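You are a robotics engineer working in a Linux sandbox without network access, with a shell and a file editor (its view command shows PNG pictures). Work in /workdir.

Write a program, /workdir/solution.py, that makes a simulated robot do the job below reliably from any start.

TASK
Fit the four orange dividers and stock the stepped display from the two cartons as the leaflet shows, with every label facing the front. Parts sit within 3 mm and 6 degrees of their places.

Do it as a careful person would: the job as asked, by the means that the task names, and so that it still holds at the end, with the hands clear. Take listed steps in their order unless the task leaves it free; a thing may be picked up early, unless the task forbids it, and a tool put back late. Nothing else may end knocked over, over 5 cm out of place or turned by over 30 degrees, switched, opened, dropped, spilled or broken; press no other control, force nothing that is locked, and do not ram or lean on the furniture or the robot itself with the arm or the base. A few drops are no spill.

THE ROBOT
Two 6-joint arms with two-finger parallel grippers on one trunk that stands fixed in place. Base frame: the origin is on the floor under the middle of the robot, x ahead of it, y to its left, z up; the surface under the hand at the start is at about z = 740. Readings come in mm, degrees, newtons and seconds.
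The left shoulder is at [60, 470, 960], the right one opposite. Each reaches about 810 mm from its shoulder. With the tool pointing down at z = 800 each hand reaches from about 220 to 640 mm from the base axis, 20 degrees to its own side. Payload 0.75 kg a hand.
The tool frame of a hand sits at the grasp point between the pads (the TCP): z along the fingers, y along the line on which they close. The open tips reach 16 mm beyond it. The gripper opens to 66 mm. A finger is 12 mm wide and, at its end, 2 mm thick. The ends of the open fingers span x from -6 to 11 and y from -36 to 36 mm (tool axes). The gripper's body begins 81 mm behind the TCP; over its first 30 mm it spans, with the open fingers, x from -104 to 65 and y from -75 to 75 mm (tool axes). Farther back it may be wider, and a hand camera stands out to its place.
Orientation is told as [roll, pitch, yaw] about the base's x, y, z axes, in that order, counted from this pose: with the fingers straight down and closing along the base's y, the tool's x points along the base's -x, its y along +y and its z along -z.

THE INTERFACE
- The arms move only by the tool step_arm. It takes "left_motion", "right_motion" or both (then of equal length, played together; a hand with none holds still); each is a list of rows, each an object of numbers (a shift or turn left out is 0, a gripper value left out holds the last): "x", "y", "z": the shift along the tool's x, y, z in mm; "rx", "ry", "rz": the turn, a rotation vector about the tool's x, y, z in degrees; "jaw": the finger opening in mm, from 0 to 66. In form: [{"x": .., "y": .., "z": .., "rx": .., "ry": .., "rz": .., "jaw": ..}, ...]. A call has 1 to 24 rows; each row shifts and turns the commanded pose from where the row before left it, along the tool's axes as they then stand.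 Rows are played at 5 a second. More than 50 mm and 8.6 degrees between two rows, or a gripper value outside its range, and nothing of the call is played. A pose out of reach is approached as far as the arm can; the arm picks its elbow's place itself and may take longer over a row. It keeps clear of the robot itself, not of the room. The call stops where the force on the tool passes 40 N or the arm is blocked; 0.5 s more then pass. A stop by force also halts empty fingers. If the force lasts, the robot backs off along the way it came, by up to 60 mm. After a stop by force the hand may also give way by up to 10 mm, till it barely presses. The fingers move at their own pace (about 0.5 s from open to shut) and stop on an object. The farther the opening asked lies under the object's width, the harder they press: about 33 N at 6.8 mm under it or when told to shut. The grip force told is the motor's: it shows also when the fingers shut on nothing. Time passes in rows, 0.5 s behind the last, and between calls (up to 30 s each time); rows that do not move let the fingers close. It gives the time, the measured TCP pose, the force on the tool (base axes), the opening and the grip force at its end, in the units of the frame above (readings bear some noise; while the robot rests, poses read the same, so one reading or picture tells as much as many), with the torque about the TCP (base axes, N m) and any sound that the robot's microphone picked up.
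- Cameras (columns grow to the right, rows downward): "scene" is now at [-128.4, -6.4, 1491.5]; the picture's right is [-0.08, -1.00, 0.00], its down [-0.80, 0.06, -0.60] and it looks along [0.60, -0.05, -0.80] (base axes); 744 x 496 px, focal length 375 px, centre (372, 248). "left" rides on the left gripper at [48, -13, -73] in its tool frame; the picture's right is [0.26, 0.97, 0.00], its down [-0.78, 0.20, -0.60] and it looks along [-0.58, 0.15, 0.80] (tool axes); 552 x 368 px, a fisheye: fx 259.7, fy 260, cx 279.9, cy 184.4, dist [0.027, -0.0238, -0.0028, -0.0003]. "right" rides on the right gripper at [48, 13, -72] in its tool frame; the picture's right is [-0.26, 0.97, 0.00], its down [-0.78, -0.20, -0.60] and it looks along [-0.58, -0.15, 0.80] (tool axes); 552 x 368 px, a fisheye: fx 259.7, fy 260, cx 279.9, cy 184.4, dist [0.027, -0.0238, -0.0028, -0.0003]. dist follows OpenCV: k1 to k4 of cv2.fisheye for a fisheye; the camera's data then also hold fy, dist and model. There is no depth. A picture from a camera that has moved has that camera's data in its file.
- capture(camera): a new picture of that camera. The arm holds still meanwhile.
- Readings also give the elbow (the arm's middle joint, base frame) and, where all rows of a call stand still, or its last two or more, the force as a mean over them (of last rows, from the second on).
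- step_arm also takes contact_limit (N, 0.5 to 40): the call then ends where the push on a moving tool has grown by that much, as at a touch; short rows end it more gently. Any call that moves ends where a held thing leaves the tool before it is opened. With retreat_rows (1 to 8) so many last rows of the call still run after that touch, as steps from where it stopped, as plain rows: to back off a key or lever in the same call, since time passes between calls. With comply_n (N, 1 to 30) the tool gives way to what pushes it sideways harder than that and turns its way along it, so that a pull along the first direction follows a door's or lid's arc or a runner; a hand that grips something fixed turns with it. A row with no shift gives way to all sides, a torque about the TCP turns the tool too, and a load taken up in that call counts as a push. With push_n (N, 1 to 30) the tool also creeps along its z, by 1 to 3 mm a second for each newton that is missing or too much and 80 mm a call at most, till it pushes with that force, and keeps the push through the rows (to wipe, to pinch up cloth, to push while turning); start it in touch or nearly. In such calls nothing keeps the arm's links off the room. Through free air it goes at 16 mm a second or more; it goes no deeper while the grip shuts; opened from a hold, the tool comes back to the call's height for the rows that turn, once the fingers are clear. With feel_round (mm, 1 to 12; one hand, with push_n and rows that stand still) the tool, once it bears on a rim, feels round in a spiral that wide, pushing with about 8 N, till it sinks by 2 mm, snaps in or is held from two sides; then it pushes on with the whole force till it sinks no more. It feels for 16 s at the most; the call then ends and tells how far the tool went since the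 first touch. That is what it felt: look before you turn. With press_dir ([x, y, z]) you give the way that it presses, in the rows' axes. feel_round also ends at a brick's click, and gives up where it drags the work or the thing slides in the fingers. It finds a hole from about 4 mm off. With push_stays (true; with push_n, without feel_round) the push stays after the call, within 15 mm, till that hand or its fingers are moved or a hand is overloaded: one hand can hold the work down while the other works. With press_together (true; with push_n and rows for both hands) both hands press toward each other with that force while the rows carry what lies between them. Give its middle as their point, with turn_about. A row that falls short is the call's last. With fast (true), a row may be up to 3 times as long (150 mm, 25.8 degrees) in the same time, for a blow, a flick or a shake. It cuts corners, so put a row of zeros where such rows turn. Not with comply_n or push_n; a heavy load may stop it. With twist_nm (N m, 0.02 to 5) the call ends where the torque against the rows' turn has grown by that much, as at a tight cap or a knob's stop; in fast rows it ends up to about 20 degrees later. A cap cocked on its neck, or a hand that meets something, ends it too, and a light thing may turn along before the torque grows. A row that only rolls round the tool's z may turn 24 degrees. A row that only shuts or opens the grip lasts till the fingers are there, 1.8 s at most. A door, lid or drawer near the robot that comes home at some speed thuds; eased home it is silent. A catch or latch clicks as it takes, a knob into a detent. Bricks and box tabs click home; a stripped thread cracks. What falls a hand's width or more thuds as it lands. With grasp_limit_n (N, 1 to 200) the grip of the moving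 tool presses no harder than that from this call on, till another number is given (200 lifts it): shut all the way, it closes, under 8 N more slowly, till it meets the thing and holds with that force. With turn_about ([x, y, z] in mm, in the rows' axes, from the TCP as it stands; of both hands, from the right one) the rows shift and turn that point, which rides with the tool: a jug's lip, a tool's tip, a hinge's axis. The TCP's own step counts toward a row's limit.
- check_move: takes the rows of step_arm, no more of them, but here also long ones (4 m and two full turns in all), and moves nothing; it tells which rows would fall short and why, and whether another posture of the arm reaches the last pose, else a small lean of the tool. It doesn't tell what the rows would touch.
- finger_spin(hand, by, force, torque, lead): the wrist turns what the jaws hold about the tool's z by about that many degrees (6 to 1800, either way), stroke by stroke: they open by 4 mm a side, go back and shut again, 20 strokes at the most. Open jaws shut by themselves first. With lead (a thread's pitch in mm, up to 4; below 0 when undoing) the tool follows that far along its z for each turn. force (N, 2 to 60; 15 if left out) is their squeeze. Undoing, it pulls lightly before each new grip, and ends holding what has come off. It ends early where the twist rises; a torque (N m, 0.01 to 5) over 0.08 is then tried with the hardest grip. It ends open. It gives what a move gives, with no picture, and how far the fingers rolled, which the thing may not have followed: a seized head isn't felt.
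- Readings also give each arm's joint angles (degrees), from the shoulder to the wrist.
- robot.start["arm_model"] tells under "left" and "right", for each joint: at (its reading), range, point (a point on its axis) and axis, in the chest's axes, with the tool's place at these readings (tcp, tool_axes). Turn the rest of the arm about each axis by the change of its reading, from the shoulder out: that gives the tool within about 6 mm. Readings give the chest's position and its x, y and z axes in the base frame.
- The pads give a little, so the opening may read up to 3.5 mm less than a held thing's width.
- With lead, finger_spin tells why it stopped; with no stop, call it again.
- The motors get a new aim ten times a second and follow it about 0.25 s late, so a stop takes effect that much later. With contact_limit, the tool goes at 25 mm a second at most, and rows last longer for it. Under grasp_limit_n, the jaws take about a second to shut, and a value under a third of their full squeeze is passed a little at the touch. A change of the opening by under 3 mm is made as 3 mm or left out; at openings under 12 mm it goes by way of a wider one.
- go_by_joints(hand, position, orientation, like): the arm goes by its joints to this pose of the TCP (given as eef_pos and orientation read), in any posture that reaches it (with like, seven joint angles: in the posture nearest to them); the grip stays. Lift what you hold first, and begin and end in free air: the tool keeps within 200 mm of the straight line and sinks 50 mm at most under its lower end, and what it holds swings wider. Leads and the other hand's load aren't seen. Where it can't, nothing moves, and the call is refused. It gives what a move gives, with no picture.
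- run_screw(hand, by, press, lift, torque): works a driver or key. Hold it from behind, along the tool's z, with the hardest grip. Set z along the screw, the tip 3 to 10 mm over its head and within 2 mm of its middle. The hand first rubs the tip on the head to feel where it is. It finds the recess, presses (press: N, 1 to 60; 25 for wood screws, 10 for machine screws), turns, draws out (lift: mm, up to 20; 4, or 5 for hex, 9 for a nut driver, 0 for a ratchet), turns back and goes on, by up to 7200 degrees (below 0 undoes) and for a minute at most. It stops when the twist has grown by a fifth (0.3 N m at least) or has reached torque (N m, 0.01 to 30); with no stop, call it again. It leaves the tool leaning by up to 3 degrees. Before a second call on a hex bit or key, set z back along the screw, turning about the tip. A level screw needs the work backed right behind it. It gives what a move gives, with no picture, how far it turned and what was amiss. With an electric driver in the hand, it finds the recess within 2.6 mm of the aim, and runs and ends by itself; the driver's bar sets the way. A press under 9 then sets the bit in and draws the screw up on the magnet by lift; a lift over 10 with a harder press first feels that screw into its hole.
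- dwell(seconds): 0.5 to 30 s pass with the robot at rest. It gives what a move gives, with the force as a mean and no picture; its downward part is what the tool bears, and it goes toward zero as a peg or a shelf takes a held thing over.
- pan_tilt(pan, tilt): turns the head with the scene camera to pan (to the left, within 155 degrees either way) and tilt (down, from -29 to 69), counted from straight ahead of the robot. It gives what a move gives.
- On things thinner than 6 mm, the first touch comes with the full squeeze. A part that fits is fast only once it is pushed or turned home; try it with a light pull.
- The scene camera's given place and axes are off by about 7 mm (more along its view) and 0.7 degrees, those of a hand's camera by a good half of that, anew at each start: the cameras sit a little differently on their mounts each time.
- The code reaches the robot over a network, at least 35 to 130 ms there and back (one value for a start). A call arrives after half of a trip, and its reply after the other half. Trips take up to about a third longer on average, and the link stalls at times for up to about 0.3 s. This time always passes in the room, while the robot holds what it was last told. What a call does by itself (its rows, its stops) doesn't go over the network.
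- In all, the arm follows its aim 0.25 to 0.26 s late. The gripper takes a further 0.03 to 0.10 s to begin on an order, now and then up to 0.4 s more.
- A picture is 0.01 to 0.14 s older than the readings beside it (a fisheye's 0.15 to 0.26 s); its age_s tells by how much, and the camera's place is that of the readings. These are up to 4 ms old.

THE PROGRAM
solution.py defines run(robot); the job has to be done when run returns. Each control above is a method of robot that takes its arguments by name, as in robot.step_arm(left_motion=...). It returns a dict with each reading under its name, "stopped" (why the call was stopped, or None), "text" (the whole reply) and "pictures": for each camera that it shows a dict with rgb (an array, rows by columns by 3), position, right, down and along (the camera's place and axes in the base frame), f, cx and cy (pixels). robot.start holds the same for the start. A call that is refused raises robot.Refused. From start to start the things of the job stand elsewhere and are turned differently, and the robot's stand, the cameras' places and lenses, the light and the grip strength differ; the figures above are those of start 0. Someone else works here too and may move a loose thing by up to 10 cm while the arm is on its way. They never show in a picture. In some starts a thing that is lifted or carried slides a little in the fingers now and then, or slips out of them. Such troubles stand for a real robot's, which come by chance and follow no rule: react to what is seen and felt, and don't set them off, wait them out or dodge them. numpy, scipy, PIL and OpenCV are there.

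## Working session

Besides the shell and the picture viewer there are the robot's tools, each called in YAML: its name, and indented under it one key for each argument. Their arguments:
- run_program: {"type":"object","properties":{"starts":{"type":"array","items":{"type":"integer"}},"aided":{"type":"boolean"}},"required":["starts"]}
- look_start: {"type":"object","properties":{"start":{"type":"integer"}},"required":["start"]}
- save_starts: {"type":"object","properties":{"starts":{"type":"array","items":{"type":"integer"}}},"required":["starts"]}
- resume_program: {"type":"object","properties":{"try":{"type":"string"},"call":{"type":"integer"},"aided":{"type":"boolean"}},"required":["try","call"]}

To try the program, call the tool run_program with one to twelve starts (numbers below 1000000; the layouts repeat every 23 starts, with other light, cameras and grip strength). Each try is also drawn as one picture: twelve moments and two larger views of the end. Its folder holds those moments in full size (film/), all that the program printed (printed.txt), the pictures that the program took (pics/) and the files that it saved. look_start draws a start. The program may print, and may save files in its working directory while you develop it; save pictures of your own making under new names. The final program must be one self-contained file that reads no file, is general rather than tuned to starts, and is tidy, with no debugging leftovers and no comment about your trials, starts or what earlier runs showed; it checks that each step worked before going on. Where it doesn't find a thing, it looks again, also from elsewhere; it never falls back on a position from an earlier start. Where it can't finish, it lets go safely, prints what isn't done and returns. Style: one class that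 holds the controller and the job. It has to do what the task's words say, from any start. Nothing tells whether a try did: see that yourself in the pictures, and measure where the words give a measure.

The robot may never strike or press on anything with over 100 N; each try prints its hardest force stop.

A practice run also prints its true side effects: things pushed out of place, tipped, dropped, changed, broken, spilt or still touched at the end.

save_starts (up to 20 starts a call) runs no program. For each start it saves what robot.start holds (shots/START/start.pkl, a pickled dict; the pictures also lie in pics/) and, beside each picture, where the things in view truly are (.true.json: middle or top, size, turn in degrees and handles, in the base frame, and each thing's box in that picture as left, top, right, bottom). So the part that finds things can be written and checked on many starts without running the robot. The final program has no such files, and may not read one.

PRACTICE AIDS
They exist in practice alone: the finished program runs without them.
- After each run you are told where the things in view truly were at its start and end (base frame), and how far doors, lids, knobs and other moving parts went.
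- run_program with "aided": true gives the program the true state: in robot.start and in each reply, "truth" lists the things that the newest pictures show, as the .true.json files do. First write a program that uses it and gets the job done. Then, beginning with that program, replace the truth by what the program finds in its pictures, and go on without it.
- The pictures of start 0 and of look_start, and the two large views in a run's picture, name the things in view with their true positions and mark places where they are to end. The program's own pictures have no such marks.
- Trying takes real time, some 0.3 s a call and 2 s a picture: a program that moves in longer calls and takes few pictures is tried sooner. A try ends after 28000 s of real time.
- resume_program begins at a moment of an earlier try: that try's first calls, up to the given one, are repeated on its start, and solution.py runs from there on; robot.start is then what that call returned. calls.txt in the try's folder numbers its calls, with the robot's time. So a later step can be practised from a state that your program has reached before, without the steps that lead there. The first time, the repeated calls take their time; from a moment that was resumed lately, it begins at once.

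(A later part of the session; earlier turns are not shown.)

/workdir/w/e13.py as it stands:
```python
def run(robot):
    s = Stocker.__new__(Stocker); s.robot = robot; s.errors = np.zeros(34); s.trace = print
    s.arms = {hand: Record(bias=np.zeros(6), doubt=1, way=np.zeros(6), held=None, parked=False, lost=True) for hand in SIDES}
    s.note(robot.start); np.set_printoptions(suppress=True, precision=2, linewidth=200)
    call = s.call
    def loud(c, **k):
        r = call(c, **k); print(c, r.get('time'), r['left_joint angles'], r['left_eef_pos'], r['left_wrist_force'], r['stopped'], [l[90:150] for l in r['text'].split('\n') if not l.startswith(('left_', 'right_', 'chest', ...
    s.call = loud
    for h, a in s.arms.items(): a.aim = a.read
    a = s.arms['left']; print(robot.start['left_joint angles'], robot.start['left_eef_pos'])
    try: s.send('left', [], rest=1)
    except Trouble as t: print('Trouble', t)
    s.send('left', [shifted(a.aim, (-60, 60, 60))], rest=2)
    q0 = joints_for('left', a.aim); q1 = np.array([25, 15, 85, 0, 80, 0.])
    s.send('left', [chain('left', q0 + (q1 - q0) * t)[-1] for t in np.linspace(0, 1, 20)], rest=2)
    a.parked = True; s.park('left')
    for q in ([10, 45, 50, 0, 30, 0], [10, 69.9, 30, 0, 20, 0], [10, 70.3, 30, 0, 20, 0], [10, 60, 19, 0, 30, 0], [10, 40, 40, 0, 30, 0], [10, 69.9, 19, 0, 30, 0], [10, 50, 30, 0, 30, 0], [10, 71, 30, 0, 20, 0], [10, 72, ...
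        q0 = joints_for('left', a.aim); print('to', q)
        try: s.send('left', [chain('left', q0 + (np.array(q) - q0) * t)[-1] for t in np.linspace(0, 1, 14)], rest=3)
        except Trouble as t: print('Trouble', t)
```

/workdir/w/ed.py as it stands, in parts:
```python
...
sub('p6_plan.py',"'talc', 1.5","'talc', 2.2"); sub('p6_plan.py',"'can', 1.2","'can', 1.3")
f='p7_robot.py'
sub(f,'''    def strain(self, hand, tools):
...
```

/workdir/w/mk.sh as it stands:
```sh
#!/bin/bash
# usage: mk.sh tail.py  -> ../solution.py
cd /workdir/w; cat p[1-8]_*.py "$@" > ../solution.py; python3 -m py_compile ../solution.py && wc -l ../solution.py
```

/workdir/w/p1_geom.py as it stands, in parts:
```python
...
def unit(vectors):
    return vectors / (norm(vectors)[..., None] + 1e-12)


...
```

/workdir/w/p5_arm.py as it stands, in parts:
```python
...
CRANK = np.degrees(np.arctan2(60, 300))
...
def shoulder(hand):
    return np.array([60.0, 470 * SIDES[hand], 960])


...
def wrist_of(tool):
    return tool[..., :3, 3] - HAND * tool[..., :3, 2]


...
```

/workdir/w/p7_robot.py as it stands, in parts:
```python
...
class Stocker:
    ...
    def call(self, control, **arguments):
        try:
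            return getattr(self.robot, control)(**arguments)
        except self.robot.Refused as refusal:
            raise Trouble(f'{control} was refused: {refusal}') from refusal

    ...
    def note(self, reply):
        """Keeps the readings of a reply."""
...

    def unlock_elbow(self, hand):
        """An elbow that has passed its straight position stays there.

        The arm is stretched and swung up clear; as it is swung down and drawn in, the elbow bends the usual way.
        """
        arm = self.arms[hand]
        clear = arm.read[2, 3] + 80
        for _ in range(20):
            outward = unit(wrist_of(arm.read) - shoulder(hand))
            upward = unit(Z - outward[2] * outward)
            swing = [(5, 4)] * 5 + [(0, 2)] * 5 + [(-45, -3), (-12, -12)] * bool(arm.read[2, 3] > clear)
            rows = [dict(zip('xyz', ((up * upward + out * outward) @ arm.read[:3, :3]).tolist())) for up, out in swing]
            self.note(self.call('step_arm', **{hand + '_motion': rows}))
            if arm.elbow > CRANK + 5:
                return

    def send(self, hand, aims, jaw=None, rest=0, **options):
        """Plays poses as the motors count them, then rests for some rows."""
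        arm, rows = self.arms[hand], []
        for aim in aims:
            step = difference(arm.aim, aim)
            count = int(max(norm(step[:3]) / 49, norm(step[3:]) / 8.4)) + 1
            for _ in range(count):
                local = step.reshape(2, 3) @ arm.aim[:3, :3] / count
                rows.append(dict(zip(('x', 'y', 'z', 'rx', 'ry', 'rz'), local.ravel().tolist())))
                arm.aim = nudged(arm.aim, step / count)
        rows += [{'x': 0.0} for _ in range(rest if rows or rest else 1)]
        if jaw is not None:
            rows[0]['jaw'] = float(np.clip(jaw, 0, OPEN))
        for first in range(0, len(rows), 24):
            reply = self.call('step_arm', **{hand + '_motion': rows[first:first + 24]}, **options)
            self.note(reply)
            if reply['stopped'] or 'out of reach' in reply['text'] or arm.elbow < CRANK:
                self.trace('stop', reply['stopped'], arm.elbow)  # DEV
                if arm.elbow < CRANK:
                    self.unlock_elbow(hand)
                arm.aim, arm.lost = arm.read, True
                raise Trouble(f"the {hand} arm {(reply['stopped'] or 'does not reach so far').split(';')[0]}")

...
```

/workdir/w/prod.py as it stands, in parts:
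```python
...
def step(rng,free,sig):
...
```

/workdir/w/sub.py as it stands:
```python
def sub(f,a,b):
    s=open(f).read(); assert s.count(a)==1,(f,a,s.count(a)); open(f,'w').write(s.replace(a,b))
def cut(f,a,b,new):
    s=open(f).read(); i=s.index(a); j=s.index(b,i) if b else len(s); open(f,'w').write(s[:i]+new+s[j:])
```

resume_program:
  try: "035_start939"
  call: 284

```text
start 939: the program ran to its end; ended at 730 s after 33 calls; force stops 0; side effects: none; picture: runs/049_start939/film.png
truly, at the start (base frame, mm): shelf divider middle [391.0, 61.0, 772.0], turned -88.0 degrees; shelf divider middle [393.0, 11.0, 772.0], turned -88.0 degrees; shelf divider middle [394.0, -39.0, 772.0], turned -88.0 degrees; shelf divider middle [396.0, -89.0, 772.0], turned -88.0 degrees; baby talc bottle middle [725.0, 381.0, 828.0], turned -69.0 degrees; baby talc bottle middle [703.0, 289.0, 828.0], turned -154.0 degrees; body spray can middle [676.0, -371.0, 808.0], turned -49.0 degrees; body spray can middle [647.0, -457.0, 808.0], turned -154.0 degrees; blue gel bottle middle [567.0, -430.0, 812.0], turned -39.0 degrees; mint toothpaste box middle [627.0, 359.0, 761.0], turned -100.0 degrees; mint toothpaste box middle [554.0, 377.0, 761.0], turned -109.0 degrees; cotton swab tub middle [595.0, -344.0, 787.0], turned -174.0 degrees; cotton swab tub middle [486.0, -402.0, 787.0], turned -69.0 degrees; school glue bottle middle [515.0, -317.0, 798.0], turned -164.0 degrees; divider rest middle [393.0, -14.0, 752.0], turned -88.0 degrees; shallow carton middle [581.0, -387.0, 757.0], turned -109.0 degrees
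truly, at the end (base frame, mm): shelf divider middle [561.0, 32.0, 776.0], turned -90.0 degrees; shelf divider middle [648.0, -127.0, 810.0], turned -90.0 degrees; shelf divider middle [650.0, 32.0, 810.0], turned -90.0 degrees; shelf divider middle [561.0, -127.0, 776.0], turned -90.0 degrees; baby talc bottle middle [650.0, 78.0, 870.0], turned -90.0 degrees; baby talc bottle middle [703.0, 289.0, 828.0], turned -154.0 degrees; body spray can middle [676.0, -371.0, 808.0], turned -49.0 degrees; body spray can middle [650.0, -10.0, 850.0], turned -89.0 degrees; blue gel bottle middle [567.0, -430.0, 812.0], turned -39.0 degrees; mint toothpaste box middle [627.0, 359.0, 761.0], turned -100.0 degrees; mint toothpaste box middle [555.0, 377.0, 761.0], turned -109.0 degrees; cotton swab tub middle [595.0, -344.0, 787.0], turned -174.0 degrees; cotton swab tub middle [486.0, -402.0, 787.0], turned -69.0 degrees; school glue bottle middle [515.0, -317.0, 798.0], turned -164.0 degrees; shallow carton middle [637.0, 356.0, 757.0], turned -104.0 degrees; shallow carton middle [581.0, -387.0, 757.0], turned -109.0 degrees
9.0, 45.9, 0.0, 11.3, -15.0, 69.6, 13.2] [607.9, 89.2, 1174.8] [2.0, -1.5, -2.5] None ['ed; short by 6.0 mm and 0.0 degrees)']
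step_arm 684.6 [39.0, 45.7, 0.0, 11.4, -14.7, 69.8, 12.9] [606.6, 89.1, 1175.4] [1.6, -0.5, -1.8] None ['ed; short by 5.0 mm and 0.0 degrees)']
step_arm 685.3 [39.0, 45.4, 0.0, 11.5, -14.7, 69.8, 12.9] [605.9, 89.9, 1178.1] [1.7, -1.7, -3.0] None ['ed; short by 4.0 mm and 0.0 degrees)']
step_arm 686.1 [39.0, 45.2, 0.0, 11.8, -14.7, 69.9, 13.0] [605.4, 90.4, 1177.6] [2.7, -1.0, -2.2] None ['ed; short by 5.0 mm and 0.0 degrees)']
step_arm 686.8 [39.0, 45.1, 0.0, 11.9, -14.7, 70.1, 13.0] [605.2, 90.6, 1177.3] [2.3, -1.3, -2.5] None ['ed; short by 6.0 mm and 0.0 degrees)']
step_arm 687.6 [39.0, 45.1, 0.0, 11.9, -14.7, 70.1, 13.0] [604.9, 90.8, 1177.4] [2.0, -1.3, -2.9] None ['ed; short by 5.0 mm and 0.0 degrees)']
Trouble the left arm does not reach so far
step_arm 689.4 [37.7, 17.9, 0.0, 45.9, -14.4, 62.2, 13.9] [543.8, 151.6, 1246.9] [7.2, -5.8, 5.4] None []
step_arm 694.4 [-26.2, 15.6, 0.0, 84.4, 2.7, 79.8, -2.1] [453.6, 654.0, 981.2] [3.7, 1.8, 0.6] None []
go_by_joints 695.2 [-26.3, 15.9, 0.0, 84.4, 2.7, 79.8, -2.1] [453.5, 653.9, 979.2] [0.5, 0.3, 2.3] None []
to [10, 45, 50, 0, 30, 0]
step_arm 699.1 [-9.9, 45.6, 0.0, 50.8, -0.1, 30.4, 0.1] [763.5, 593.5, 974.2] [-9.1, -1.1, -0.4] None []
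to [10, 69.9, 30, 0, 20, 0]
step_arm 703.1 [-10.0, 70.2, 0.0, 31.1, -0.2, 20.5, 0.2] [814.5, 602.8, 840.6] [-11.9, -2.2, 2.3] None []
to [10, 70.3, 30, 0, 20, 0]
step_arm 707.0 [-10.0, 70.1, 0.0, 32.0, -0.2, 19.1, 0.2] [814.8, 603.1, 839.5] [3.2, 0.0, 1.7] None []
to [10, 60, 19, 0, 30, 0]
step_arm 711.0 [-10.2, 63.7, 0.0, 15.9, 0.6, 32.3, -0.7] [823.7, 606.1, 1018.8] [-1.8, 0.0, -1.8] None []
to [10, 40, 40, 0, 30, 0]
step_arm 715.0 [-9.9, 42.7, 0.0, 39.6, -0.8, 30.1, 0.5] [778.0, 597.1, 1104.2] [12.3, 0.7, 2.0] None []
to [10, 69.9, 19, 0, 30, 0]
step_arm 718.9 [-10.0, 70.0, 0.0, 21.6, -0.3, 28.6, 0.3] [823.2, 604.5, 897.6] [5.8, 0.5, 0.2] None []
to [10, 50, 30, 0, 30, 0]
step_arm 722.9 [-9.9, 52.9, 0.0, 29.5, -0.2, 30.5, 0.2] [805.2, 599.9, 1056.1] [14.2, 2.6, 1.3] None []
to [10, 71, 30, 0, 20, 0]
step_arm 726.3 [-9.9, 70.4, 0.0, 31.1, -0.1, 20.5, 0.2] [814.8, 602.1, 839.4] [2.7, 0.6, 1.3] None ['nd (1 is at the shoulder); short by 8.0 mm and 0.0 degrees)']
stop None 31.1
Trouble the left arm does not reach so far
to [10, 72, 30, 0, 20, 0]
step_arm 730.2 [-9.9, 70.4, 0.0, 33.6, -0.3, 18.0, 0.2] [811.7, 601.9, 826.3] [3.1, 0.9, 1.7] None []
```

```bash
cd /workdir/runs; for r in 048 049; do echo == $r; cat ${r}_start939/printed.txt | grep -v '^  \|Trace' | cut -c1-175 | head -24; done
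```

```text
== 048
[37.3, 67.1, 0.0, 7.1, -19.0, 66.1, 18.8] [663.5, 85.1, 959.1]
step_arm 683.7 [37.3, 67.1, 0.0, 7.1, -19.0, 66.1, 18.8] [663.5, 85.2, 959.4] [20.8, -15.5, 3.8] None []
stop None 7.1
step_arm 686.2 [37.2, 67.9, 0.0, 7.2, -17.2, 63.6, 17.8] [665.8, 76.8, 953.1] [20.9, -15.5, 4.7] None []
step_arm 688.5 [37.0, 63.4, 0.0, 8.4, -16.9, 56.5, 17.8] [675.6, 66.4, 1018.2] [-2.7, 0.6, -3.5] None ['ed; short by 3.0 mm and 0.0 degrees)']
step_arm 689.3 [37.0, 62.8, 0.0, 9.0, -17.0, 56.4, 18.0] [675.3, 67.4, 1021.4] [0.4, -0.6, -1.4] None ['ed; short by 6.0 mm and 0.0 degrees)']
step_arm 690.0 [37.0, 62.5, 0.0, 9.6, -17.0, 56.3, 18.0] [674.8, 67.4, 1021.3] [-1.0, 0.2, -3.7] None ['ed; short by 4.0 mm and 0.0 degrees)']
step_arm 690.8 [37.0, 61.6, 0.0, 10.3, -17.0, 55.7, 18.0] [674.5, 66.7, 1028.8] [-0.6, -0.1, -2.2] None ['ed; short by 5.0 mm and 0.0 degrees)']
step_arm 691.6 [37.0, 61.4, 0.0, 10.4, -16.8, 55.7, 17.9] [674.1, 66.6, 1029.9] [-0.6, 0.4, -3.5] None ['ed; short by 5.0 mm and 0.0 degrees)']
step_arm 692.3 [37.0, 61.3, 0.0, 10.8, -16.7, 55.6, 17.8] [674.0, 67.0, 1028.7] [0.9, -1.5, -3.3] None ['ed; short by 6.0 mm and 0.0 degrees)']
step_arm 693.1 [37.0, 60.8, 0.0, 11.4, -16.6, 55.8, 17.7] [673.1, 67.7, 1029.6] [0.4, -0.4, -2.5] None ['ed; short by 5.0 mm and 0.0 degrees)']
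step_arm 693.8 [37.0, 60.9, 0.0, 10.9, -16.5, 55.9, 17.5] [673.4, 67.5, 1032.5] [0.5, -0.4, -2.9] None ['ed; short by 5.0 mm and 0.0 degrees)']
step_arm 694.6 [37.0, 60.6, 0.0, 10.9, -16.5, 56.0, 17.4] [672.9, 68.0, 1034.9] [0.8, -1.6, -3.9] None ['ed; short by 5.0 mm and 0.0 degrees)']
step_arm 695.4 [36.9, 60.6, 0.0, 11.0, -16.4, 56.2, 17.4] [672.5, 68.3, 1034.5] [-0.7, -1.2, -2.0] None ['ed; short by 6.0 mm and 0.0 degrees)']
step_arm 696.1 [36.9, 60.3, 0.0, 11.2, -16.4, 56.3, 17.3] [671.7, 68.6, 1036.8] [1.7, -1.2, -3.5] None ['ed; short by 5.0 mm and 0.0 degrees)']
step_arm 696.9 [36.9, 60.1, 0.0, 11.2, -16.4, 56.4, 17.3] [671.5, 68.7, 1038.0] [-0.1, -0.4, -3.3] None ['ed; short by 6.0 mm and 0.0 degrees)']
step_arm 697.6 [36.9, 60.0, 0.0, 11.2, -16.4, 56.5, 17.3] [671.3, 69.0, 1039.6] [1.2, -1.3, -2.7] None ['ed; short by 4.0 mm and 0.0 degrees)']
step_arm 698.4 [36.9, 59.8, 0.0, 11.3, -16.4, 56.6, 17.3] [670.9, 69.3, 1041.8] [1.5, -0.6, -3.5] None ['ed; short by 6.0 mm and 0.0 degrees)']
step_arm 699.2 [36.9, 59.7, 0.0, 11.3, -16.1, 56.4, 16.7] [670.7, 68.3, 1042.4] [0.1, 0.0, -2.7] None ['ed; short by 5.0 mm and 0.0 degrees)']
step_arm 699.9 [36.9, 59.6, 0.0, 11.4, -16.1, 56.4, 16.7] [670.5, 68.5, 1043.0] [1.0, -1.6, -2.5] None ['ed; short by 5.0 mm and 0.0 degrees)']
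step_arm 700.7 [36.9, 59.3, 0.0, 11.4, -16.0, 56.6, 16.6] [670.1, 69.1, 1046.3] [0.6, -0.6, -3.2] None ['ed; short by 5.0 mm and 0.0 degrees)']
step_arm 701.4 [36.9, 59.1, 0.0, 11.8, -16.0, 56.4, 16.6] [670.0, 69.2, 1046.4] [1.4, -1.1, -2.8] None ['ed; short by 6.0 mm and 0.0 degrees)']
step_arm 702.2 [36.9, 59.1, 0.0, 11.8, -16.0, 56.5, 16.6] [669.8, 69.5, 1046.3] [1.1, -0.6, -3.2] None ['ed; short by 5.0 mm and 0.0 degrees)']
Trouble the left arm does not reach so far
== 049
[38.8, 57.9, 0.0, 4.4, -15.2, 77.9, 13.4] [619.3, 86.6, 1061.7]
step_arm 669.1 [38.8, 57.8, 0.0, 6.5, -15.2, 77.9, 13.4] [618.6, 87.0, 1047.4] [18.7, -15.2, 7.6] None []
stop None 6.5
step_arm 671.7 [39.0, 55.1, 0.0, 6.3, -15.2, 75.9, 13.3] [617.5, 84.5, 1086.0] [18.5, -14.4, 9.7] None []
step_arm 673.8 [38.9, 48.8, 0.0, 9.4, -15.0, 69.8, 13.5] [614.8, 84.3, 1153.6] [-1.1, 0.3, -3.9] None ['ed; short by 4.0 mm and 0.0 degrees)']
step_arm 674.6 [38.9, 48.0, 0.0, 10.1, -15.1, 69.4, 13.7] [613.7, 85.4, 1159.2] [0.3, 0.9, -1.8] None ['ed; short by 4.0 mm and 0.0 degrees)']
step_arm 675.4 [38.9, 47.7, 0.0, 10.9, -15.1, 69.2, 13.6] [613.6, 85.1, 1156.8] [0.7, -0.6, -2.8] None ['ed; short by 6.0 mm and 0.0 degrees)']
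step_arm 676.1 [38.9, 47.5, 0.0, 11.2, -15.1, 69.2, 13.7] [613.2, 85.7, 1158.1] [1.1, -1.5, -3.0] None ['ed; short by 5.0 mm and 0.0 degrees)']
step_arm 676.9 [38.9, 47.3, 0.0, 11.2, -15.1, 69.3, 13.7] [612.5, 86.1, 1159.5] [1.4, -0.8, -2.7] None ['ed; short by 6.0 mm and 0.0 degrees)']
step_arm 677.6 [39.0, 47.2, 0.0, 11.2, -15.1, 69.3, 13.6] [612.3, 86.2, 1160.1] [0.7, -1.1, -2.3] None ['ed; short by 6.0 mm and 0.0 degrees)']
step_arm 678.5 [39.0, 47.0, 0.0, 11.2, -14.9, 69.4, 13.4] [611.1, 86.3, 1162.7] [1.1, -1.0, -2.3] None ['ed; short by 4.0 mm and 0.0 degrees)']
step_arm 679.2 [39.0, 46.8, 0.0, 11.4, -14.8, 69.3, 13.3] [611.0, 86.0, 1163.5] [1.4, -0.6, -2.8] None ['ed; short by 5.0 mm and 0.0 degrees)']
step_arm 680.0 [39.0, 46.6, 0.0, 11.5, -15.0, 69.2, 13.3] [611.0, 87.0, 1165.1] [2.7, -0.9, -2.2] None ['ed; short by 5.0 mm and 0.0 degrees)']
step_arm 680.8 [39.0, 46.6, 0.0, 11.4, -15.0, 69.3, 13.3] [610.7, 87.2, 1165.9] [0.8, -1.3, -2.9] None ['ed; short by 5.0 mm and 0.0 degrees)']
step_arm 681.5 [39.0, 46.4, 0.0, 11.4, -15.0, 69.3, 13.3] [609.8, 87.5, 1169.0] [1.3, -1.5, -2.6] None ['ed; short by 5.0 mm and 0.0 degrees)']
step_arm 682.3 [39.0, 46.2, 0.0, 11.4, -15.0, 69.4, 13.3] [609.2, 88.2, 1171.5] [2.5, -0.4, -2.3] None ['ed; short by 5.0 mm and 0.0 degrees)']
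step_arm 683.0 [39.0, 46.0, 0.0, 11.4, -15.0, 69.5, 13.2] [608.6, 88.8, 1173.2] [1.8, -0.7, -3.4] None ['ed; short by 5.0 mm and 0.0 degrees)']
step_arm 683.8 [39.0, 45.9, 0.0, 11.3, -15.0, 69.6, 13.2] [607.9, 89.2, 1174.8] [2.0, -1.5, -2.5] None ['ed; short by 6.0 mm and 0.0 degrees)']
step_arm 684.6 [39.0, 45.7, 0.0, 11.4, -14.7, 69.8, 12.9] [606.6, 89.1, 1175.4] [1.6, -0.5, -1.8] None ['ed; short by 5.0 mm and 0.0 degrees)']
step_arm 685.3 [39.0, 45.4, 0.0, 11.5, -14.7, 69.8, 12.9] [605.9, 89.9, 1178.1] [1.7, -1.7, -3.0] None ['ed; short by 4.0 mm and 0.0 degrees)']
step_arm 686.1 [39.0, 45.2, 0.0, 11.8, -14.7, 69.9, 13.0] [605.4, 90.4, 1177.6] [2.7, -1.0, -2.2] None ['ed; short by 5.0 mm and 0.0 degrees)']
step_arm 686.8 [39.0, 45.1, 0.0, 11.9, -14.7, 70.1, 13.0] [605.2, 90.6, 1177.3] [2.3, -1.3, -2.5] None ['ed; short by 6.0 mm and 0.0 degrees)']
step_arm 687.6 [39.0, 45.1, 0.0, 11.9, -14.7, 70.1, 13.0] [604.9, 90.8, 1177.4] [2.0, -1.3, -2.9] None ['ed; short by 5.0 mm and 0.0 degrees)']
Trouble the left arm does not reach so far
```

```bash
cd /workdir/w; python3 - <<'E'
from sub import *
cut('p7_robot.py','        arm = self.arms[hand]\n        clear = arm.read','    def send(self','''        arm = self.arms[hand]
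        clear = arm.read[2, 3] + 80
        for _ in range(50):
            outward = unit(wrist_of(arm.read) - shoulder(hand))
            upward = unit(Z - outward[2] * outward)
            if arm.read[2, 3] < clear:
                swing = [(15, 6)]
            else:
                swing = [(3, 8)] if arm.elbow < CRANK - 0.7 else [(-45, -3), (-12, -12)]
            rows = [dict(zip('xyz', ((up * upward + out * outward) @ arm.read[:3, :3]).tolist())) for up, out in swing]
            self.note(self.call('step_arm', **{hand + '_motion': rows}))
            if arm.elbow > CRANK + 5:
                return

''')
cut('e13.py',"    for q in (",None,"")
E
./mk.sh e13.py
```

```text
2165 ../solution.py
```

resume_program:
  try: "035_start939"
  call: 289

```text
start 939: the program crashed; ended at 754 s after 90 calls; force stops 0; side effects: none; picture: runs/050_start939/film.png
truly, at the start (base frame, mm): shelf divider middle [391.0, 61.0, 772.0], turned -88.0 degrees; shelf divider middle [393.0, 11.0, 772.0], turned -88.0 degrees; shelf divider middle [394.0, -39.0, 772.0], turned -88.0 degrees; shelf divider middle [396.0, -89.0, 772.0], turned -88.0 degrees; baby talc bottle middle [725.0, 381.0, 828.0], turned -69.0 degrees; baby talc bottle middle [703.0, 289.0, 828.0], turned -154.0 degrees; body spray can middle [676.0, -371.0, 808.0], turned -49.0 degrees; body spray can middle [647.0, -457.0, 808.0], turned -154.0 degrees; blue gel bottle middle [567.0, -430.0, 812.0], turned -39.0 degrees; mint toothpaste box middle [627.0, 359.0, 761.0], turned -100.0 degrees; mint toothpaste box middle [554.0, 377.0, 761.0], turned -109.0 degrees; cotton swab tub middle [595.0, -344.0, 787.0], turned -174.0 degrees; cotton swab tub middle [486.0, -402.0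, 787.0], turned -69.0 degrees; school glue bottle middle [515.0, -317.0, 798.0], turned -164.0 degrees; divider rest middle [393.0, -14.0, 752.0], turned -88.0 degrees; shallow carton middle [581.0, -387.0, 757.0], turned -109.0 degrees
truly, at the end (base frame, mm): shelf divider middle [561.0, 32.0, 776.0], turned -90.0 degrees; shelf divider middle [648.0, -127.0, 810.0], turned -90.0 degrees; shelf divider middle [650.0, 32.0, 810.0], turned -90.0 degrees; shelf divider middle [561.0, -127.0, 776.0], turned -90.0 degrees; baby talc bottle middle [650.0, 78.0, 870.0], turned -90.0 degrees; baby talc bottle middle [703.0, 289.0, 828.0], turned -154.0 degrees; body spray can middle [676.0, -371.0, 808.0], turned -49.0 degrees; body spray can middle [650.0, -10.0, 850.0], turned -89.0 degrees; blue gel bottle middle [567.0, -430.0, 812.0], turned -39.0 degrees; mint toothpaste box middle [627.0, 359.0, 761.0], turned -100.0 degrees; mint toothpaste box middle [555.0, 377.0, 761.0], turned -109.0 degrees; cotton swab tub middle [595.0, -344.0, 787.0], turned -174.0 degrees; cotton swab tub middle [486.0, -402.0, 787.0], turned -69.0 degrees; school glue bottle middle [515.0, -317.0, 798.0], turned -164.0 degrees; leaflet middle [884.0, 0.0, 1013.0], turned -90.0 degrees; shallow carton middle [637.0, 356.0, 757.0], turned -104.0 degrees
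ep_arm 745.0 [35.1, 45.7, 0.0, 11.9, -11.6, 85.7, 8.2] [595.9, 142.5, 1131.0] [1.6, -1.6, -2.3] None ['ed; short by 14.0 mm and 0.0 degrees)', '']
step_arm 745.8 [35.1, 45.4, 0.0, 11.8, -11.6, 86.1, 8.2] [594.3, 143.8, 1134.4] [1.3, -1.1, -2.4] None ['ed; short by 13.0 mm and 0.0 degrees)', '']
step_arm 746.5 [35.1, 45.0, 0.0, 11.7, -11.6, 86.5, 8.1] [592.5, 144.9, 1138.3] [1.3, -1.2, -2.9] None ['ed; short by 14.0 mm and 0.0 degrees)', '']
step_arm 747.3 [35.1, 44.3, 0.0, 11.9, -11.6, 87.0, 8.0] [589.4, 147.2, 1143.8] [2.5, -1.3, -1.8] None ['ed; short by 9.0 mm and 0.0 degrees)', '']
step_arm 748.1 [35.1, 44.0, 0.0, 11.9, -11.6, 87.3, 7.9] [587.9, 148.1, 1145.7] [1.4, -1.4, -3.0] None ['ed; short by 14.0 mm and 0.0 degrees)', '']
step_arm 748.8 [35.1, 43.7, 0.0, 12.0, -11.2, 87.4, 7.8] [586.4, 147.8, 1148.3] [1.3, -1.5, -2.7] None ['ed; short by 13.0 mm and 0.0 degrees)', '']
step_arm 749.6 [35.1, 43.4, 0.0, 11.5, -11.4, 87.8, 7.7] [584.8, 149.5, 1154.1] [1.5, -0.2, -2.1] None ['ed; short by 13.0 mm and 0.0 degrees)', '']
step_arm 750.3 [35.1, 43.0, 0.0, 11.4, -11.4, 88.0, 7.7] [583.3, 150.7, 1158.5] [2.4, -0.8, -2.9] None ['ed; short by 13.0 mm and 0.0 degrees)', '']
step_arm 751.1 [35.1, 42.7, 0.0, 11.6, -11.4, 88.2, 7.7] [582.0, 151.5, 1159.9] [2.5, -1.2, -1.4] None ['ed; short by 13.0 mm and 0.0 degrees)', '']
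step_arm 751.9 [35.1, 42.5, 0.0, 11.6, -11.4, 88.5, 7.7] [580.6, 152.5, 1161.8] [2.3, -0.5, -1.7] None ['ed; short by 13.0 mm and 0.0 degrees)', '']
step_arm 752.6 [35.1, 42.2, 0.0, 11.7, -11.4, 88.8, 7.6] [579.3, 153.4, 1163.1] [1.8, -0.7, -1.5] None ['ed; short by 14.0 mm and 0.0 degrees)', '']
step_arm 753.4 [35.1, 41.8, 0.0, 11.6, -11.4, 89.1, 7.6] [577.0, 154.9, 1167.7] [2.3, 0.0, -1.8] None ['ed; short by 12.0 mm and 0.0 degrees)', '']
step_arm 754.3 [35.2, 35.9, 0.0, 34.5, -12.0, 72.7, 11.0] [593.9, 141.9, 1113.1] [10.4, -7.6, 4.6] None ['']
Traceback (most recent call last):
  File "solution.py", line 2162, in run
    s.send('left', [shifted(a.aim, (-60, 60, 60))], rest=2)
    ~~~~~~^^^^^^^^^^^^^^^^^^^^^^^^^^^^^^^^^^^^^^^^^^^^^^^^^
  File "solution.py", line 1368, in send
    raise Trouble(f"the {hand} arm {(reply['stopped'] or 'does not reach so far').split(';')[0]}")
<run_path>.Trouble: the left arm does not reach so far
```

resume_program:
  try: "035_start939"
  call: 284

```text
start 939: the program ran to its end; ended at 688 s after 19 calls; force stops 0; side effects: none; picture: runs/051_start939/film.png
truly, at the start (base frame, mm): shelf divider middle [391.0, 61.0, 772.0], turned -88.0 degrees; shelf divider middle [393.0, 11.0, 772.0], turned -88.0 degrees; shelf divider middle [394.0, -39.0, 772.0], turned -88.0 degrees; shelf divider middle [396.0, -89.0, 772.0], turned -88.0 degrees; baby talc bottle middle [725.0, 381.0, 828.0], turned -69.0 degrees; baby talc bottle middle [703.0, 289.0, 828.0], turned -154.0 degrees; body spray can middle [676.0, -371.0, 808.0], turned -49.0 degrees; body spray can middle [647.0, -457.0, 808.0], turned -154.0 degrees; blue gel bottle middle [567.0, -430.0, 812.0], turned -39.0 degrees; mint toothpaste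 box middle [627.0, 359.0, 761.0], turned -100.0 degrees; mint toothpaste box middle [554.0, 377.0, 761.0], turned -109.0 degrees; cotton swab tub middle [595.0, -344.0, 787.0], turned -174.0 degrees; cotton swab tub middle [486.0, -402.0, 787.0], turned -69.0 degrees; school glue bottle middle [515.0, -317.0, 798.0], turned -164.0 degrees; divider rest middle [393.0, -14.0, 752.0], turned -88.0 degrees; shallow carton middle [581.0, -387.0, 757.0], turned -109.0 degrees
truly, at the end (base frame, mm): shelf divider middle [561.0, 32.0, 776.0], turned -90.0 degrees; shelf divider middle [648.0, -127.0, 810.0], turned -90.0 degrees; shelf divider middle [650.0, 32.0, 810.0], turned -90.0 degrees; shelf divider middle [561.0, -127.0, 776.0], turned -90.0 degrees; baby talc bottle middle [650.0, 78.0, 870.0], turned -90.0 degrees; baby talc bottle middle [703.0, 289.0, 828.0], turned -154.0 degrees; body spray can middle [676.0, -371.0, 808.0], turned -49.0 degrees; body spray can middle [650.0, -10.0, 850.0], turned -89.0 degrees; blue gel bottle middle [567.0, -430.0, 812.0], turned -39.0 degrees; mint toothpaste box middle [627.0, 359.0, 761.0], turned -100.0 degrees; mint toothpaste box middle [555.0, 377.0, 761.0], turned -109.0 degrees; cotton swab tub middle [595.0, -344.0, 787.0], turned -174.0 degrees; cotton swab tub middle [486.0, -402.0, 787.0], turned -69.0 degrees; school glue bottle middle [515.0, -317.0, 798.0], turned -164.0 degrees; shallow carton middle [637.0, 356.0, 757.0], turned -104.0 degrees; shallow carton middle [581.0, -387.0, 757.0], turned -109.0 degrees
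[38.8, 57.9, 0.0, 4.4, -15.2, 77.9, 13.4] [619.3, 86.6, 1061.7]
step_arm 669.1 [38.8, 57.8, 0.0, 6.5, -15.2, 77.9, 13.4] [618.6, 87.0, 1047.4] [18.7, -15.2, 7.6] None []
stop None 6.5
step_arm 670.0 [39.0, 56.5, 0.0, 6.4, -15.3, 77.7, 13.6] [616.1, 86.0, 1065.0] [19.0, -14.6, 8.4] None []
step_arm 670.7 [39.0, 54.9, 0.0, 6.3, -15.2, 78.4, 13.3] [612.3, 89.6, 1082.0] [18.7, -15.4, 8.8] None []
step_arm 671.5 [39.0, 53.1, 0.0, 6.2, -15.2, 79.2, 12.9] [607.4, 93.6, 1102.4] [19.3, -14.2, 10.9] None []
step_arm 672.3 [39.0, 51.6, 0.0, 6.1, -15.1, 80.1, 12.4] [602.5, 97.3, 1117.7] [18.6, -14.7, 10.0] None []
step_arm 673.0 [38.9, 50.4, 0.0, 6.0, -15.0, 80.6, 12.2] [598.9, 100.0, 1130.7] [18.3, -15.1, 10.0] None []
step_arm 673.8 [39.0, 50.0, 0.0, 5.9, -15.0, 80.6, 12.1] [597.5, 100.7, 1136.2] [18.0, -14.0, 10.3] None []
step_arm 674.5 [39.0, 49.6, 0.0, 5.9, -14.7, 79.1, 11.8] [599.1, 98.2, 1143.5] [17.4, -14.8, 11.3] None []
step_arm 675.3 [39.0, 49.5, 0.0, 5.9, -14.7, 77.3, 11.8] [601.9, 95.5, 1150.3] [18.2, -14.2, 11.1] None []
step_arm 676.2 [39.0, 45.6, 0.0, 8.5, -14.8, 73.7, 12.4] [598.6, 97.4, 1186.6] [-0.8, 0.4, -4.0] None ['ed; short by 5.0 mm and 0.0 degrees)']
step_arm 676.9 [39.0, 45.2, 0.0, 9.3, -14.8, 73.2, 12.5] [598.8, 97.1, 1186.2] [0.9, 0.4, -3.6] None ['ed; short by 8.0 mm and 0.0 degrees)']
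step_arm 677.7 [39.0, 45.2, 0.0, 9.3, -14.8, 73.2, 12.5] [598.7, 97.1, 1186.3] [0.1, 1.0, -3.3] None ['ed; short by 9.0 mm and 0.0 degrees)']
step_arm 678.5 [39.0, 45.0, 0.0, 9.8, -14.7, 73.1, 12.5] [599.0, 96.8, 1184.9] [-0.2, -0.9, -4.0] None ['ed; short by 8.0 mm and 0.0 degrees)']
step_arm 679.3 [39.0, 44.5, 0.0, 10.6, -14.8, 72.6, 12.6] [598.3, 96.9, 1187.2] [0.8, -1.2, -2.6] None ['ed; short by 8.0 mm and 0.0 degrees)']
step_arm 680.1 [39.0, 44.3, 0.0, 10.7, -14.8, 72.5, 12.6] [598.0, 97.0, 1187.8] [2.5, -0.4, -3.0] None ['ed; short by 8.0 mm and 0.0 degrees)']
step_arm 681.0 [39.0, 39.2, 0.0, 31.6, -16.7, 56.9, 17.6] [614.5, 82.8, 1138.1] [9.0, -7.3, 4.1] None []
Trouble the left arm does not reach so far
step_arm 682.6 [38.3, 17.2, 0.0, 56.8, -16.8, 53.6, 17.9] [552.6, 140.8, 1196.5] [6.7, -5.9, 3.7] None []
step_arm 687.5 [-26.0, 15.6, 0.0, 85.4, 1.6, 79.4, -1.5] [450.0, 653.6, 976.2] [5.3, 3.3, 1.2] None []
go_by_joints 688.3 [-26.0, 15.8, 0.0, 85.4, 1.6, 79.5, -1.5] [450.2, 653.7, 974.3] [0.3, 0.9, 1.6] None []
```

```bash
cd /workdir/w; python3 - <<'E'
from sub import *
cut('p7_robot.py','    def unlock_elbow','    def send(self','''    def unlock_elbow(self, hand):
        """An elbow that has passed its straight position stays there.

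        The arm is swung up clear and stretched; as it is swung down and drawn in, the elbow bends the usual way.
        """
        arm = self.arms[hand]

        def swing(steps):
            outward = unit(wrist_of(arm.read) - shoulder(hand))
            axes = np.array([unit(Z - outward[2] * outward), outward]) @ arm.read[:3, :3]
            rows = [dict(zip('xyz', (step @ axes).tolist())) for step in np.array(steps)]
            self.note(self.call('step_arm', **{hand + '_motion': rows}))

        for _ in range(4):
            swing([(10, -1.5)] * 10)
            for _ in range(20):
                if arm.elbow < CRANK - 0.7:
                    swing([(2, 6)] * 8)
            swing([(-45, -3), (-12, -12)])
            if arm.elbow > CRANK + 5:
                return

''')
E
./mk.sh e13.py
```

```text
2168 ../solution.py
```

resume_program:
  try: "035_start939"
  call: 289

```text
start 939: the program ran to its end; ended at 722 s after 39 calls; force stops 1, the hardest at 40 N; side effects: none; picture: runs/052_start939/film.png
truly, at the start (base frame, mm): shelf divider middle [391.0, 61.0, 772.0], turned -88.0 degrees; shelf divider middle [393.0, 11.0, 772.0], turned -88.0 degrees; shelf divider middle [394.0, -39.0, 772.0], turned -88.0 degrees; shelf divider middle [396.0, -89.0, 772.0], turned -88.0 degrees; baby talc bottle middle [725.0, 381.0, 828.0], turned -69.0 degrees; baby talc bottle middle [703.0, 289.0, 828.0], turned -154.0 degrees; body spray can middle [676.0, -371.0, 808.0], turned -49.0 degrees; body spray can middle [647.0, -457.0, 808.0], turned -154.0 degrees; blue gel bottle middle [567.0, -430.0, 812.0], turned -39.0 degrees; mint toothpaste box middle [627.0, 359.0, 761.0], turned -100.0 degrees; mint toothpaste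 box middle [554.0, 377.0, 761.0], turned -109.0 degrees; cotton swab tub middle [595.0, -344.0, 787.0], turned -174.0 degrees; cotton swab tub middle [486.0, -402.0, 787.0], turned -69.0 degrees; school glue bottle middle [515.0, -317.0, 798.0], turned -164.0 degrees; divider rest middle [393.0, -14.0, 752.0], turned -88.0 degrees; shallow carton middle [581.0, -387.0, 757.0], turned -109.0 degrees
truly, at the end (base frame, mm): shelf divider middle [561.0, 30.0, 776.0], turned -90.0 degrees; shelf divider middle [648.0, -127.0, 810.0], turned -90.0 degrees; shelf divider middle [650.0, 32.0, 810.0], turned -90.0 degrees; shelf divider middle [561.0, -127.0, 776.0], turned -90.0 degrees; baby talc bottle middle [438.0, 101.0, 776.0], turned 48.0 degrees; baby talc bottle middle [703.0, 289.0, 828.0], turned -154.0 degrees; body spray can middle [676.0, -371.0, 808.0], turned -49.0 degrees; body spray can middle [650.0, -10.0, 850.0], turned -89.0 degrees; blue gel bottle middle [567.0, -430.0, 812.0], turned -39.0 degrees; mint toothpaste box middle [627.0, 359.0, 761.0], turned -100.0 degrees; mint toothpaste box middle [555.0, 377.0, 761.0], turned -109.0 degrees; cotton swab tub middle [595.0, -344.0, 787.0], turned -174.0 degrees; cotton swab tub middle [486.0, -402.0, 787.0], turned -69.0 degrees; school glue bottle middle [515.0, -317.0, 798.0], turned -164.0 degrees; shallow carton middle [637.0, 356.0, 757.0], turned -104.0 degrees; shallow carton middle [581.0, -387.0, 757.0], turned -109.0 degrees
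3.9 [37.3, 67.3, 0.0, 6.3, -15.6, 69.1, 18.0] [652.8, 81.7, 953.0] [15.4, -10.8, 35.4] None ['']
step_arm 704.9 [37.1, 67.2, 0.0, 8.5, -15.6, 70.0, 18.9] [649.9, 87.5, 938.0] [7.1, -4.5, 11.7] stopped in row 3 (left hand): the force on the tool passed its limit at 40 N (the readings are from after the stop); the commanded pose is now the measured one ['', ' are from after the stop); the commanded pose is now the mea']
step_arm 705.6 [37.1, 67.1, 0.0, 8.5, -15.6, 70.0, 19.0] [650.0, 87.5, 938.2] [6.7, -5.5, 10.4] None ['ed; short by 6.0 mm and 0.0 degrees)', '']
step_arm 706.4 [37.1, 67.1, 0.0, 8.5, -15.7, 69.9, 19.0] [650.2, 87.6, 938.3] [4.9, -2.7, 8.3] None ['ed; short by 6.0 mm and 0.0 degrees)', '']
step_arm 707.2 [37.1, 67.1, 0.0, 8.5, -15.7, 69.8, 19.0] [650.3, 87.3, 938.2] [1.2, -0.8, 6.8] None ['ed; short by 6.0 mm and 0.0 degrees)', '']
step_arm 708.0 [37.2, 67.4, 0.0, 8.3, -15.6, 69.5, 18.7] [650.8, 85.3, 937.7] [-3.6, 2.4, 0.8] None ['ed; short by 6.0 mm and 0.0 degrees)', '']
step_arm 708.8 [37.2, 67.1, 0.0, 8.7, -15.6, 69.2, 18.7] [650.9, 85.2, 938.1] [-2.6, 2.0, 1.5] None ['ed; short by 7.0 mm and 0.0 degrees)', '']
step_arm 709.5 [37.2, 67.4, 0.0, 9.7, -15.6, 68.9, 18.4] [650.0, 85.9, 928.1] [-0.7, 1.0, -3.5] None ['ed; short by 6.0 mm and 0.0 degrees)', '']
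step_arm 710.3 [37.2, 66.6, 0.0, 9.9, -15.6, 68.4, 18.9] [651.5, 84.6, 937.6] [-0.3, 0.2, -0.2] None ['ed; short by 6.0 mm and 0.0 degrees)', '']
step_arm 711.1 [37.2, 66.6, 0.0, 10.0, -15.6, 68.4, 18.9] [651.5, 84.7, 937.6] [0.7, -0.3, -0.6] None ['ed; short by 6.0 mm and 0.0 degrees)', '']
step_arm 711.8 [37.2, 66.2, 0.0, 10.5, -15.6, 68.6, 18.9] [649.9, 85.3, 937.9] [1.0, 0.1, 0.0] None ['ed; short by 7.0 mm and 0.0 degrees)', '']
step_arm 712.6 [37.2, 67.3, 0.0, 10.3, -15.4, 68.8, 18.5] [648.7, 85.4, 925.6] [-0.4, 0.5, -4.0] None ['ed; short by 5.0 mm and 0.0 degrees)', '']
step_arm 713.3 [37.2, 66.2, 0.0, 10.7, -15.4, 68.1, 19.0] [650.5, 83.9, 937.4] [-0.1, -0.9, 0.9] None ['ed; short by 6.0 mm and 0.0 degrees)', '']
step_arm 714.4 [37.5, 57.7, 0.0, 32.0, -18.8, 50.9, 24.7] [655.6, 76.3, 925.6] [7.6, -6.7, 15.6] None ['']
Trouble the left arm does not reach so far
step_arm 715.9 [35.8, 34.4, 0.0, 69.6, -20.4, 42.3, 27.2] [592.5, 144.5, 943.6] [7.1, -5.6, -0.2] None ['']
step_arm 720.9 [-24.1, 17.9, 0.0, 82.3, -3.0, 82.9, 1.6] [451.3, 656.4, 974.5] [6.9, 3.4, 0.7] None ['']
go_by_joints 721.7 [-24.1, 18.3, 0.0, 82.5, -3.0, 82.9, 1.6] [450.6, 655.9, 970.9] [-3.0, -0.2, 0.6] None ['']
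```

resume_program:
  try: "035_start939"
  call: 284

```text
start 939: the program ran to its end; ended at 687 s after 14 calls; force stops 0; side effects: none; picture: runs/053_start939/film.png
truly, at the start (base frame, mm): shelf divider middle [391.0, 61.0, 772.0], turned -88.0 degrees; shelf divider middle [393.0, 11.0, 772.0], turned -88.0 degrees; shelf divider middle [394.0, -39.0, 772.0], turned -88.0 degrees; shelf divider middle [396.0, -89.0, 772.0], turned -88.0 degrees; baby talc bottle middle [725.0, 381.0, 828.0], turned -69.0 degrees; baby talc bottle middle [703.0, 289.0, 828.0], turned -154.0 degrees; body spray can middle [676.0, -371.0, 808.0], turned -49.0 degrees; body spray can middle [647.0, -457.0, 808.0], turned -154.0 degrees; blue gel bottle middle [567.0, -430.0, 812.0], turned -39.0 degrees; mint toothpaste box middle [627.0, 359.0, 761.0], turned -100.0 degrees; mint toothpaste box middle [554.0, 377.0, 761.0], turned -109.0 degrees; cotton swab tub middle [595.0, -344.0, 787.0], turned -174.0 degrees; cotton swab tub middle [486.0, -402.0, 787.0], turned -69.0 degrees; school glue bottle middle [515.0, -317.0, 798.0], turned -164.0 degrees; divider rest middle [393.0, -14.0, 752.0], turned -88.0 degrees; shallow carton middle [581.0, -387.0, 757.0], turned -109.0 degrees
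truly, at the end (base frame, mm): shelf divider middle [561.0, 32.0, 776.0], turned -90.0 degrees; shelf divider middle [648.0, -127.0, 810.0], turned -90.0 degrees; shelf divider middle [650.0, 32.0, 810.0], turned -90.0 degrees; shelf divider middle [561.0, -127.0, 776.0], turned -90.0 degrees; baby talc bottle middle [650.0, 78.0, 870.0], turned -90.0 degrees; baby talc bottle middle [703.0, 289.0, 828.0], turned -154.0 degrees; body spray can middle [676.0, -371.0, 808.0], turned -49.0 degrees; body spray can middle [650.0, -10.0, 850.0], turned -89.0 degrees; blue gel bottle middle [567.0, -430.0, 812.0], turned -39.0 degrees; mint toothpaste box middle [627.0, 359.0, 761.0], turned -100.0 degrees; mint toothpaste box middle [555.0, 377.0, 761.0], turned -109.0 degrees; cotton swab tub middle [595.0, -344.0, 787.0], turned -174.0 degrees; cotton swab tub middle [486.0, -402.0, 787.0], turned -69.0 degrees; school glue bottle middle [515.0, -317.0, 798.0], turned -164.0 degrees; shallow carton middle [637.0, 356.0, 757.0], turned -104.0 degrees; shallow carton middle [581.0, -387.0, 757.0], turned -109.0 degrees
[38.8, 57.9, 0.0, 4.4, -15.2, 77.9, 13.4] [619.3, 86.6, 1061.7]
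step_arm 669.1 [38.8, 57.8, 0.0, 6.5, -15.2, 77.9, 13.4] [618.6, 87.0, 1047.4] [18.7, -15.2, 7.6] None []
stop None 6.5
step_arm 671.7 [39.0, 56.9, 0.0, 6.4, -15.3, 77.9, 13.7] [616.2, 86.0, 1059.5] [19.1, -14.7, 9.2] None []
step_arm 673.5 [39.0, 55.0, 0.0, 7.4, -15.0, 86.7, 11.2] [593.7, 103.8, 1056.2] [2.2, -2.5, 3.2] stopped in row 7 (left hand): the arm was blocked; the commanded pose is now the measured one ['', 'one']
step_arm 674.3 [39.0, 56.0, 0.0, 8.6, -15.0, 85.6, 11.4] [596.7, 101.1, 1040.2] [-1.3, 2.0, -2.6] None ['ed; short by 5.0 mm and 0.0 degrees)', '']
step_arm 675.0 [39.0, 55.9, 0.0, 8.6, -15.0, 85.6, 11.4] [596.7, 101.1, 1040.1] [-2.4, 0.4, -3.6] None ['ed; short by 6.0 mm and 0.0 degrees)', '']
step_arm 675.8 [39.0, 55.9, 0.0, 8.7, -15.0, 85.6, 11.4] [596.7, 101.1, 1040.2] [-1.2, 1.1, -2.9] None ['ed; short by 6.0 mm and 0.0 degrees)', '']
step_arm 676.6 [39.0, 55.2, 0.0, 10.0, -14.9, 84.9, 11.6] [596.5, 100.7, 1041.2] [0.2, -0.7, -2.1] None ['ed; short by 6.0 mm and 0.0 degrees)', '']
step_arm 677.3 [39.0, 55.0, 0.0, 10.5, -14.9, 84.8, 11.6] [596.4, 100.9, 1040.4] [-0.4, -0.4, -3.5] None ['ed; short by 7.0 mm and 0.0 degrees)', '']
step_arm 678.1 [39.0, 55.0, 0.0, 10.5, -14.9, 84.8, 11.6] [596.4, 100.9, 1040.6] [0.7, 0.4, -3.4] None ['ed; short by 6.0 mm and 0.0 degrees)', '']
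step_arm 678.9 [39.0, 54.8, 0.0, 10.9, -14.9, 84.6, 11.6] [596.4, 100.8, 1041.1] [0.5, -0.8, -2.7] None ['ed; short by 6.0 mm and 0.0 degrees)', '']
step_arm 679.9 [39.1, 49.1, 0.0, 32.8, -15.9, 68.7, 16.3] [604.5, 94.0, 986.9] [10.0, -7.6, 1.4] None ['']
Trouble the left arm does not reach so far
step_arm 681.5 [38.0, 23.8, 0.0, 66.0, -16.3, 60.5, 17.7] [542.5, 154.3, 1044.7] [7.2, -5.6, 2.6] None ['']
step_arm 686.4 [-26.0, 16.0, 0.0, 85.2, 2.1, 79.2, -1.2] [452.0, 653.1, 973.9] [7.3, 3.3, 0.2] None ['']
go_by_joints 687.2 [-26.0, 16.2, 0.0, 85.2, 2.1, 79.3, -1.2] [452.1, 653.0, 972.1] [1.0, 0.5, 2.0] None ['']
```

```bash
cd /workdir/w; python3 - <<'E'
from sub import *
cut('p7_robot.py','    def unlock_elbow','    def send(self','''    def unlock_elbow(self, hand):
        """An elbow that has passed its straight position stays there.

        The arm is swung up clear and stretched; as it is swung down and drawn in, the elbow bends the usual way.
        """
        arm = self.arms[hand]
        clear = arm.read[2, 3] + 80
        for _ in range(60):
            if arm.read[2, 3] < clear:
                swing = [(15, -1), (0, 7)]
            else:
                swing = [(3, 8)] if arm.elbow < CRANK - 0.7 else [(-45, -3), (-12, -12)]
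            outward = unit(wrist_of(arm.read) - shoulder(hand))
            axes = np.array([unit(Z - outward[2] * outward), outward]) @ arm.read[:3, :3]
            rows = [dict(zip('xyz', step.tolist())) for step in swing @ axes]
            self.note(self.call('step_arm', **{hand + '_motion': rows}))
            if arm.elbow > CRANK + 5:
                return

''')
sub('e13.py',"[l[90:150] for l in","[l[90:110] for l in")
E
./mk.sh e13.py
```

```text
2165 ../solution.py
```

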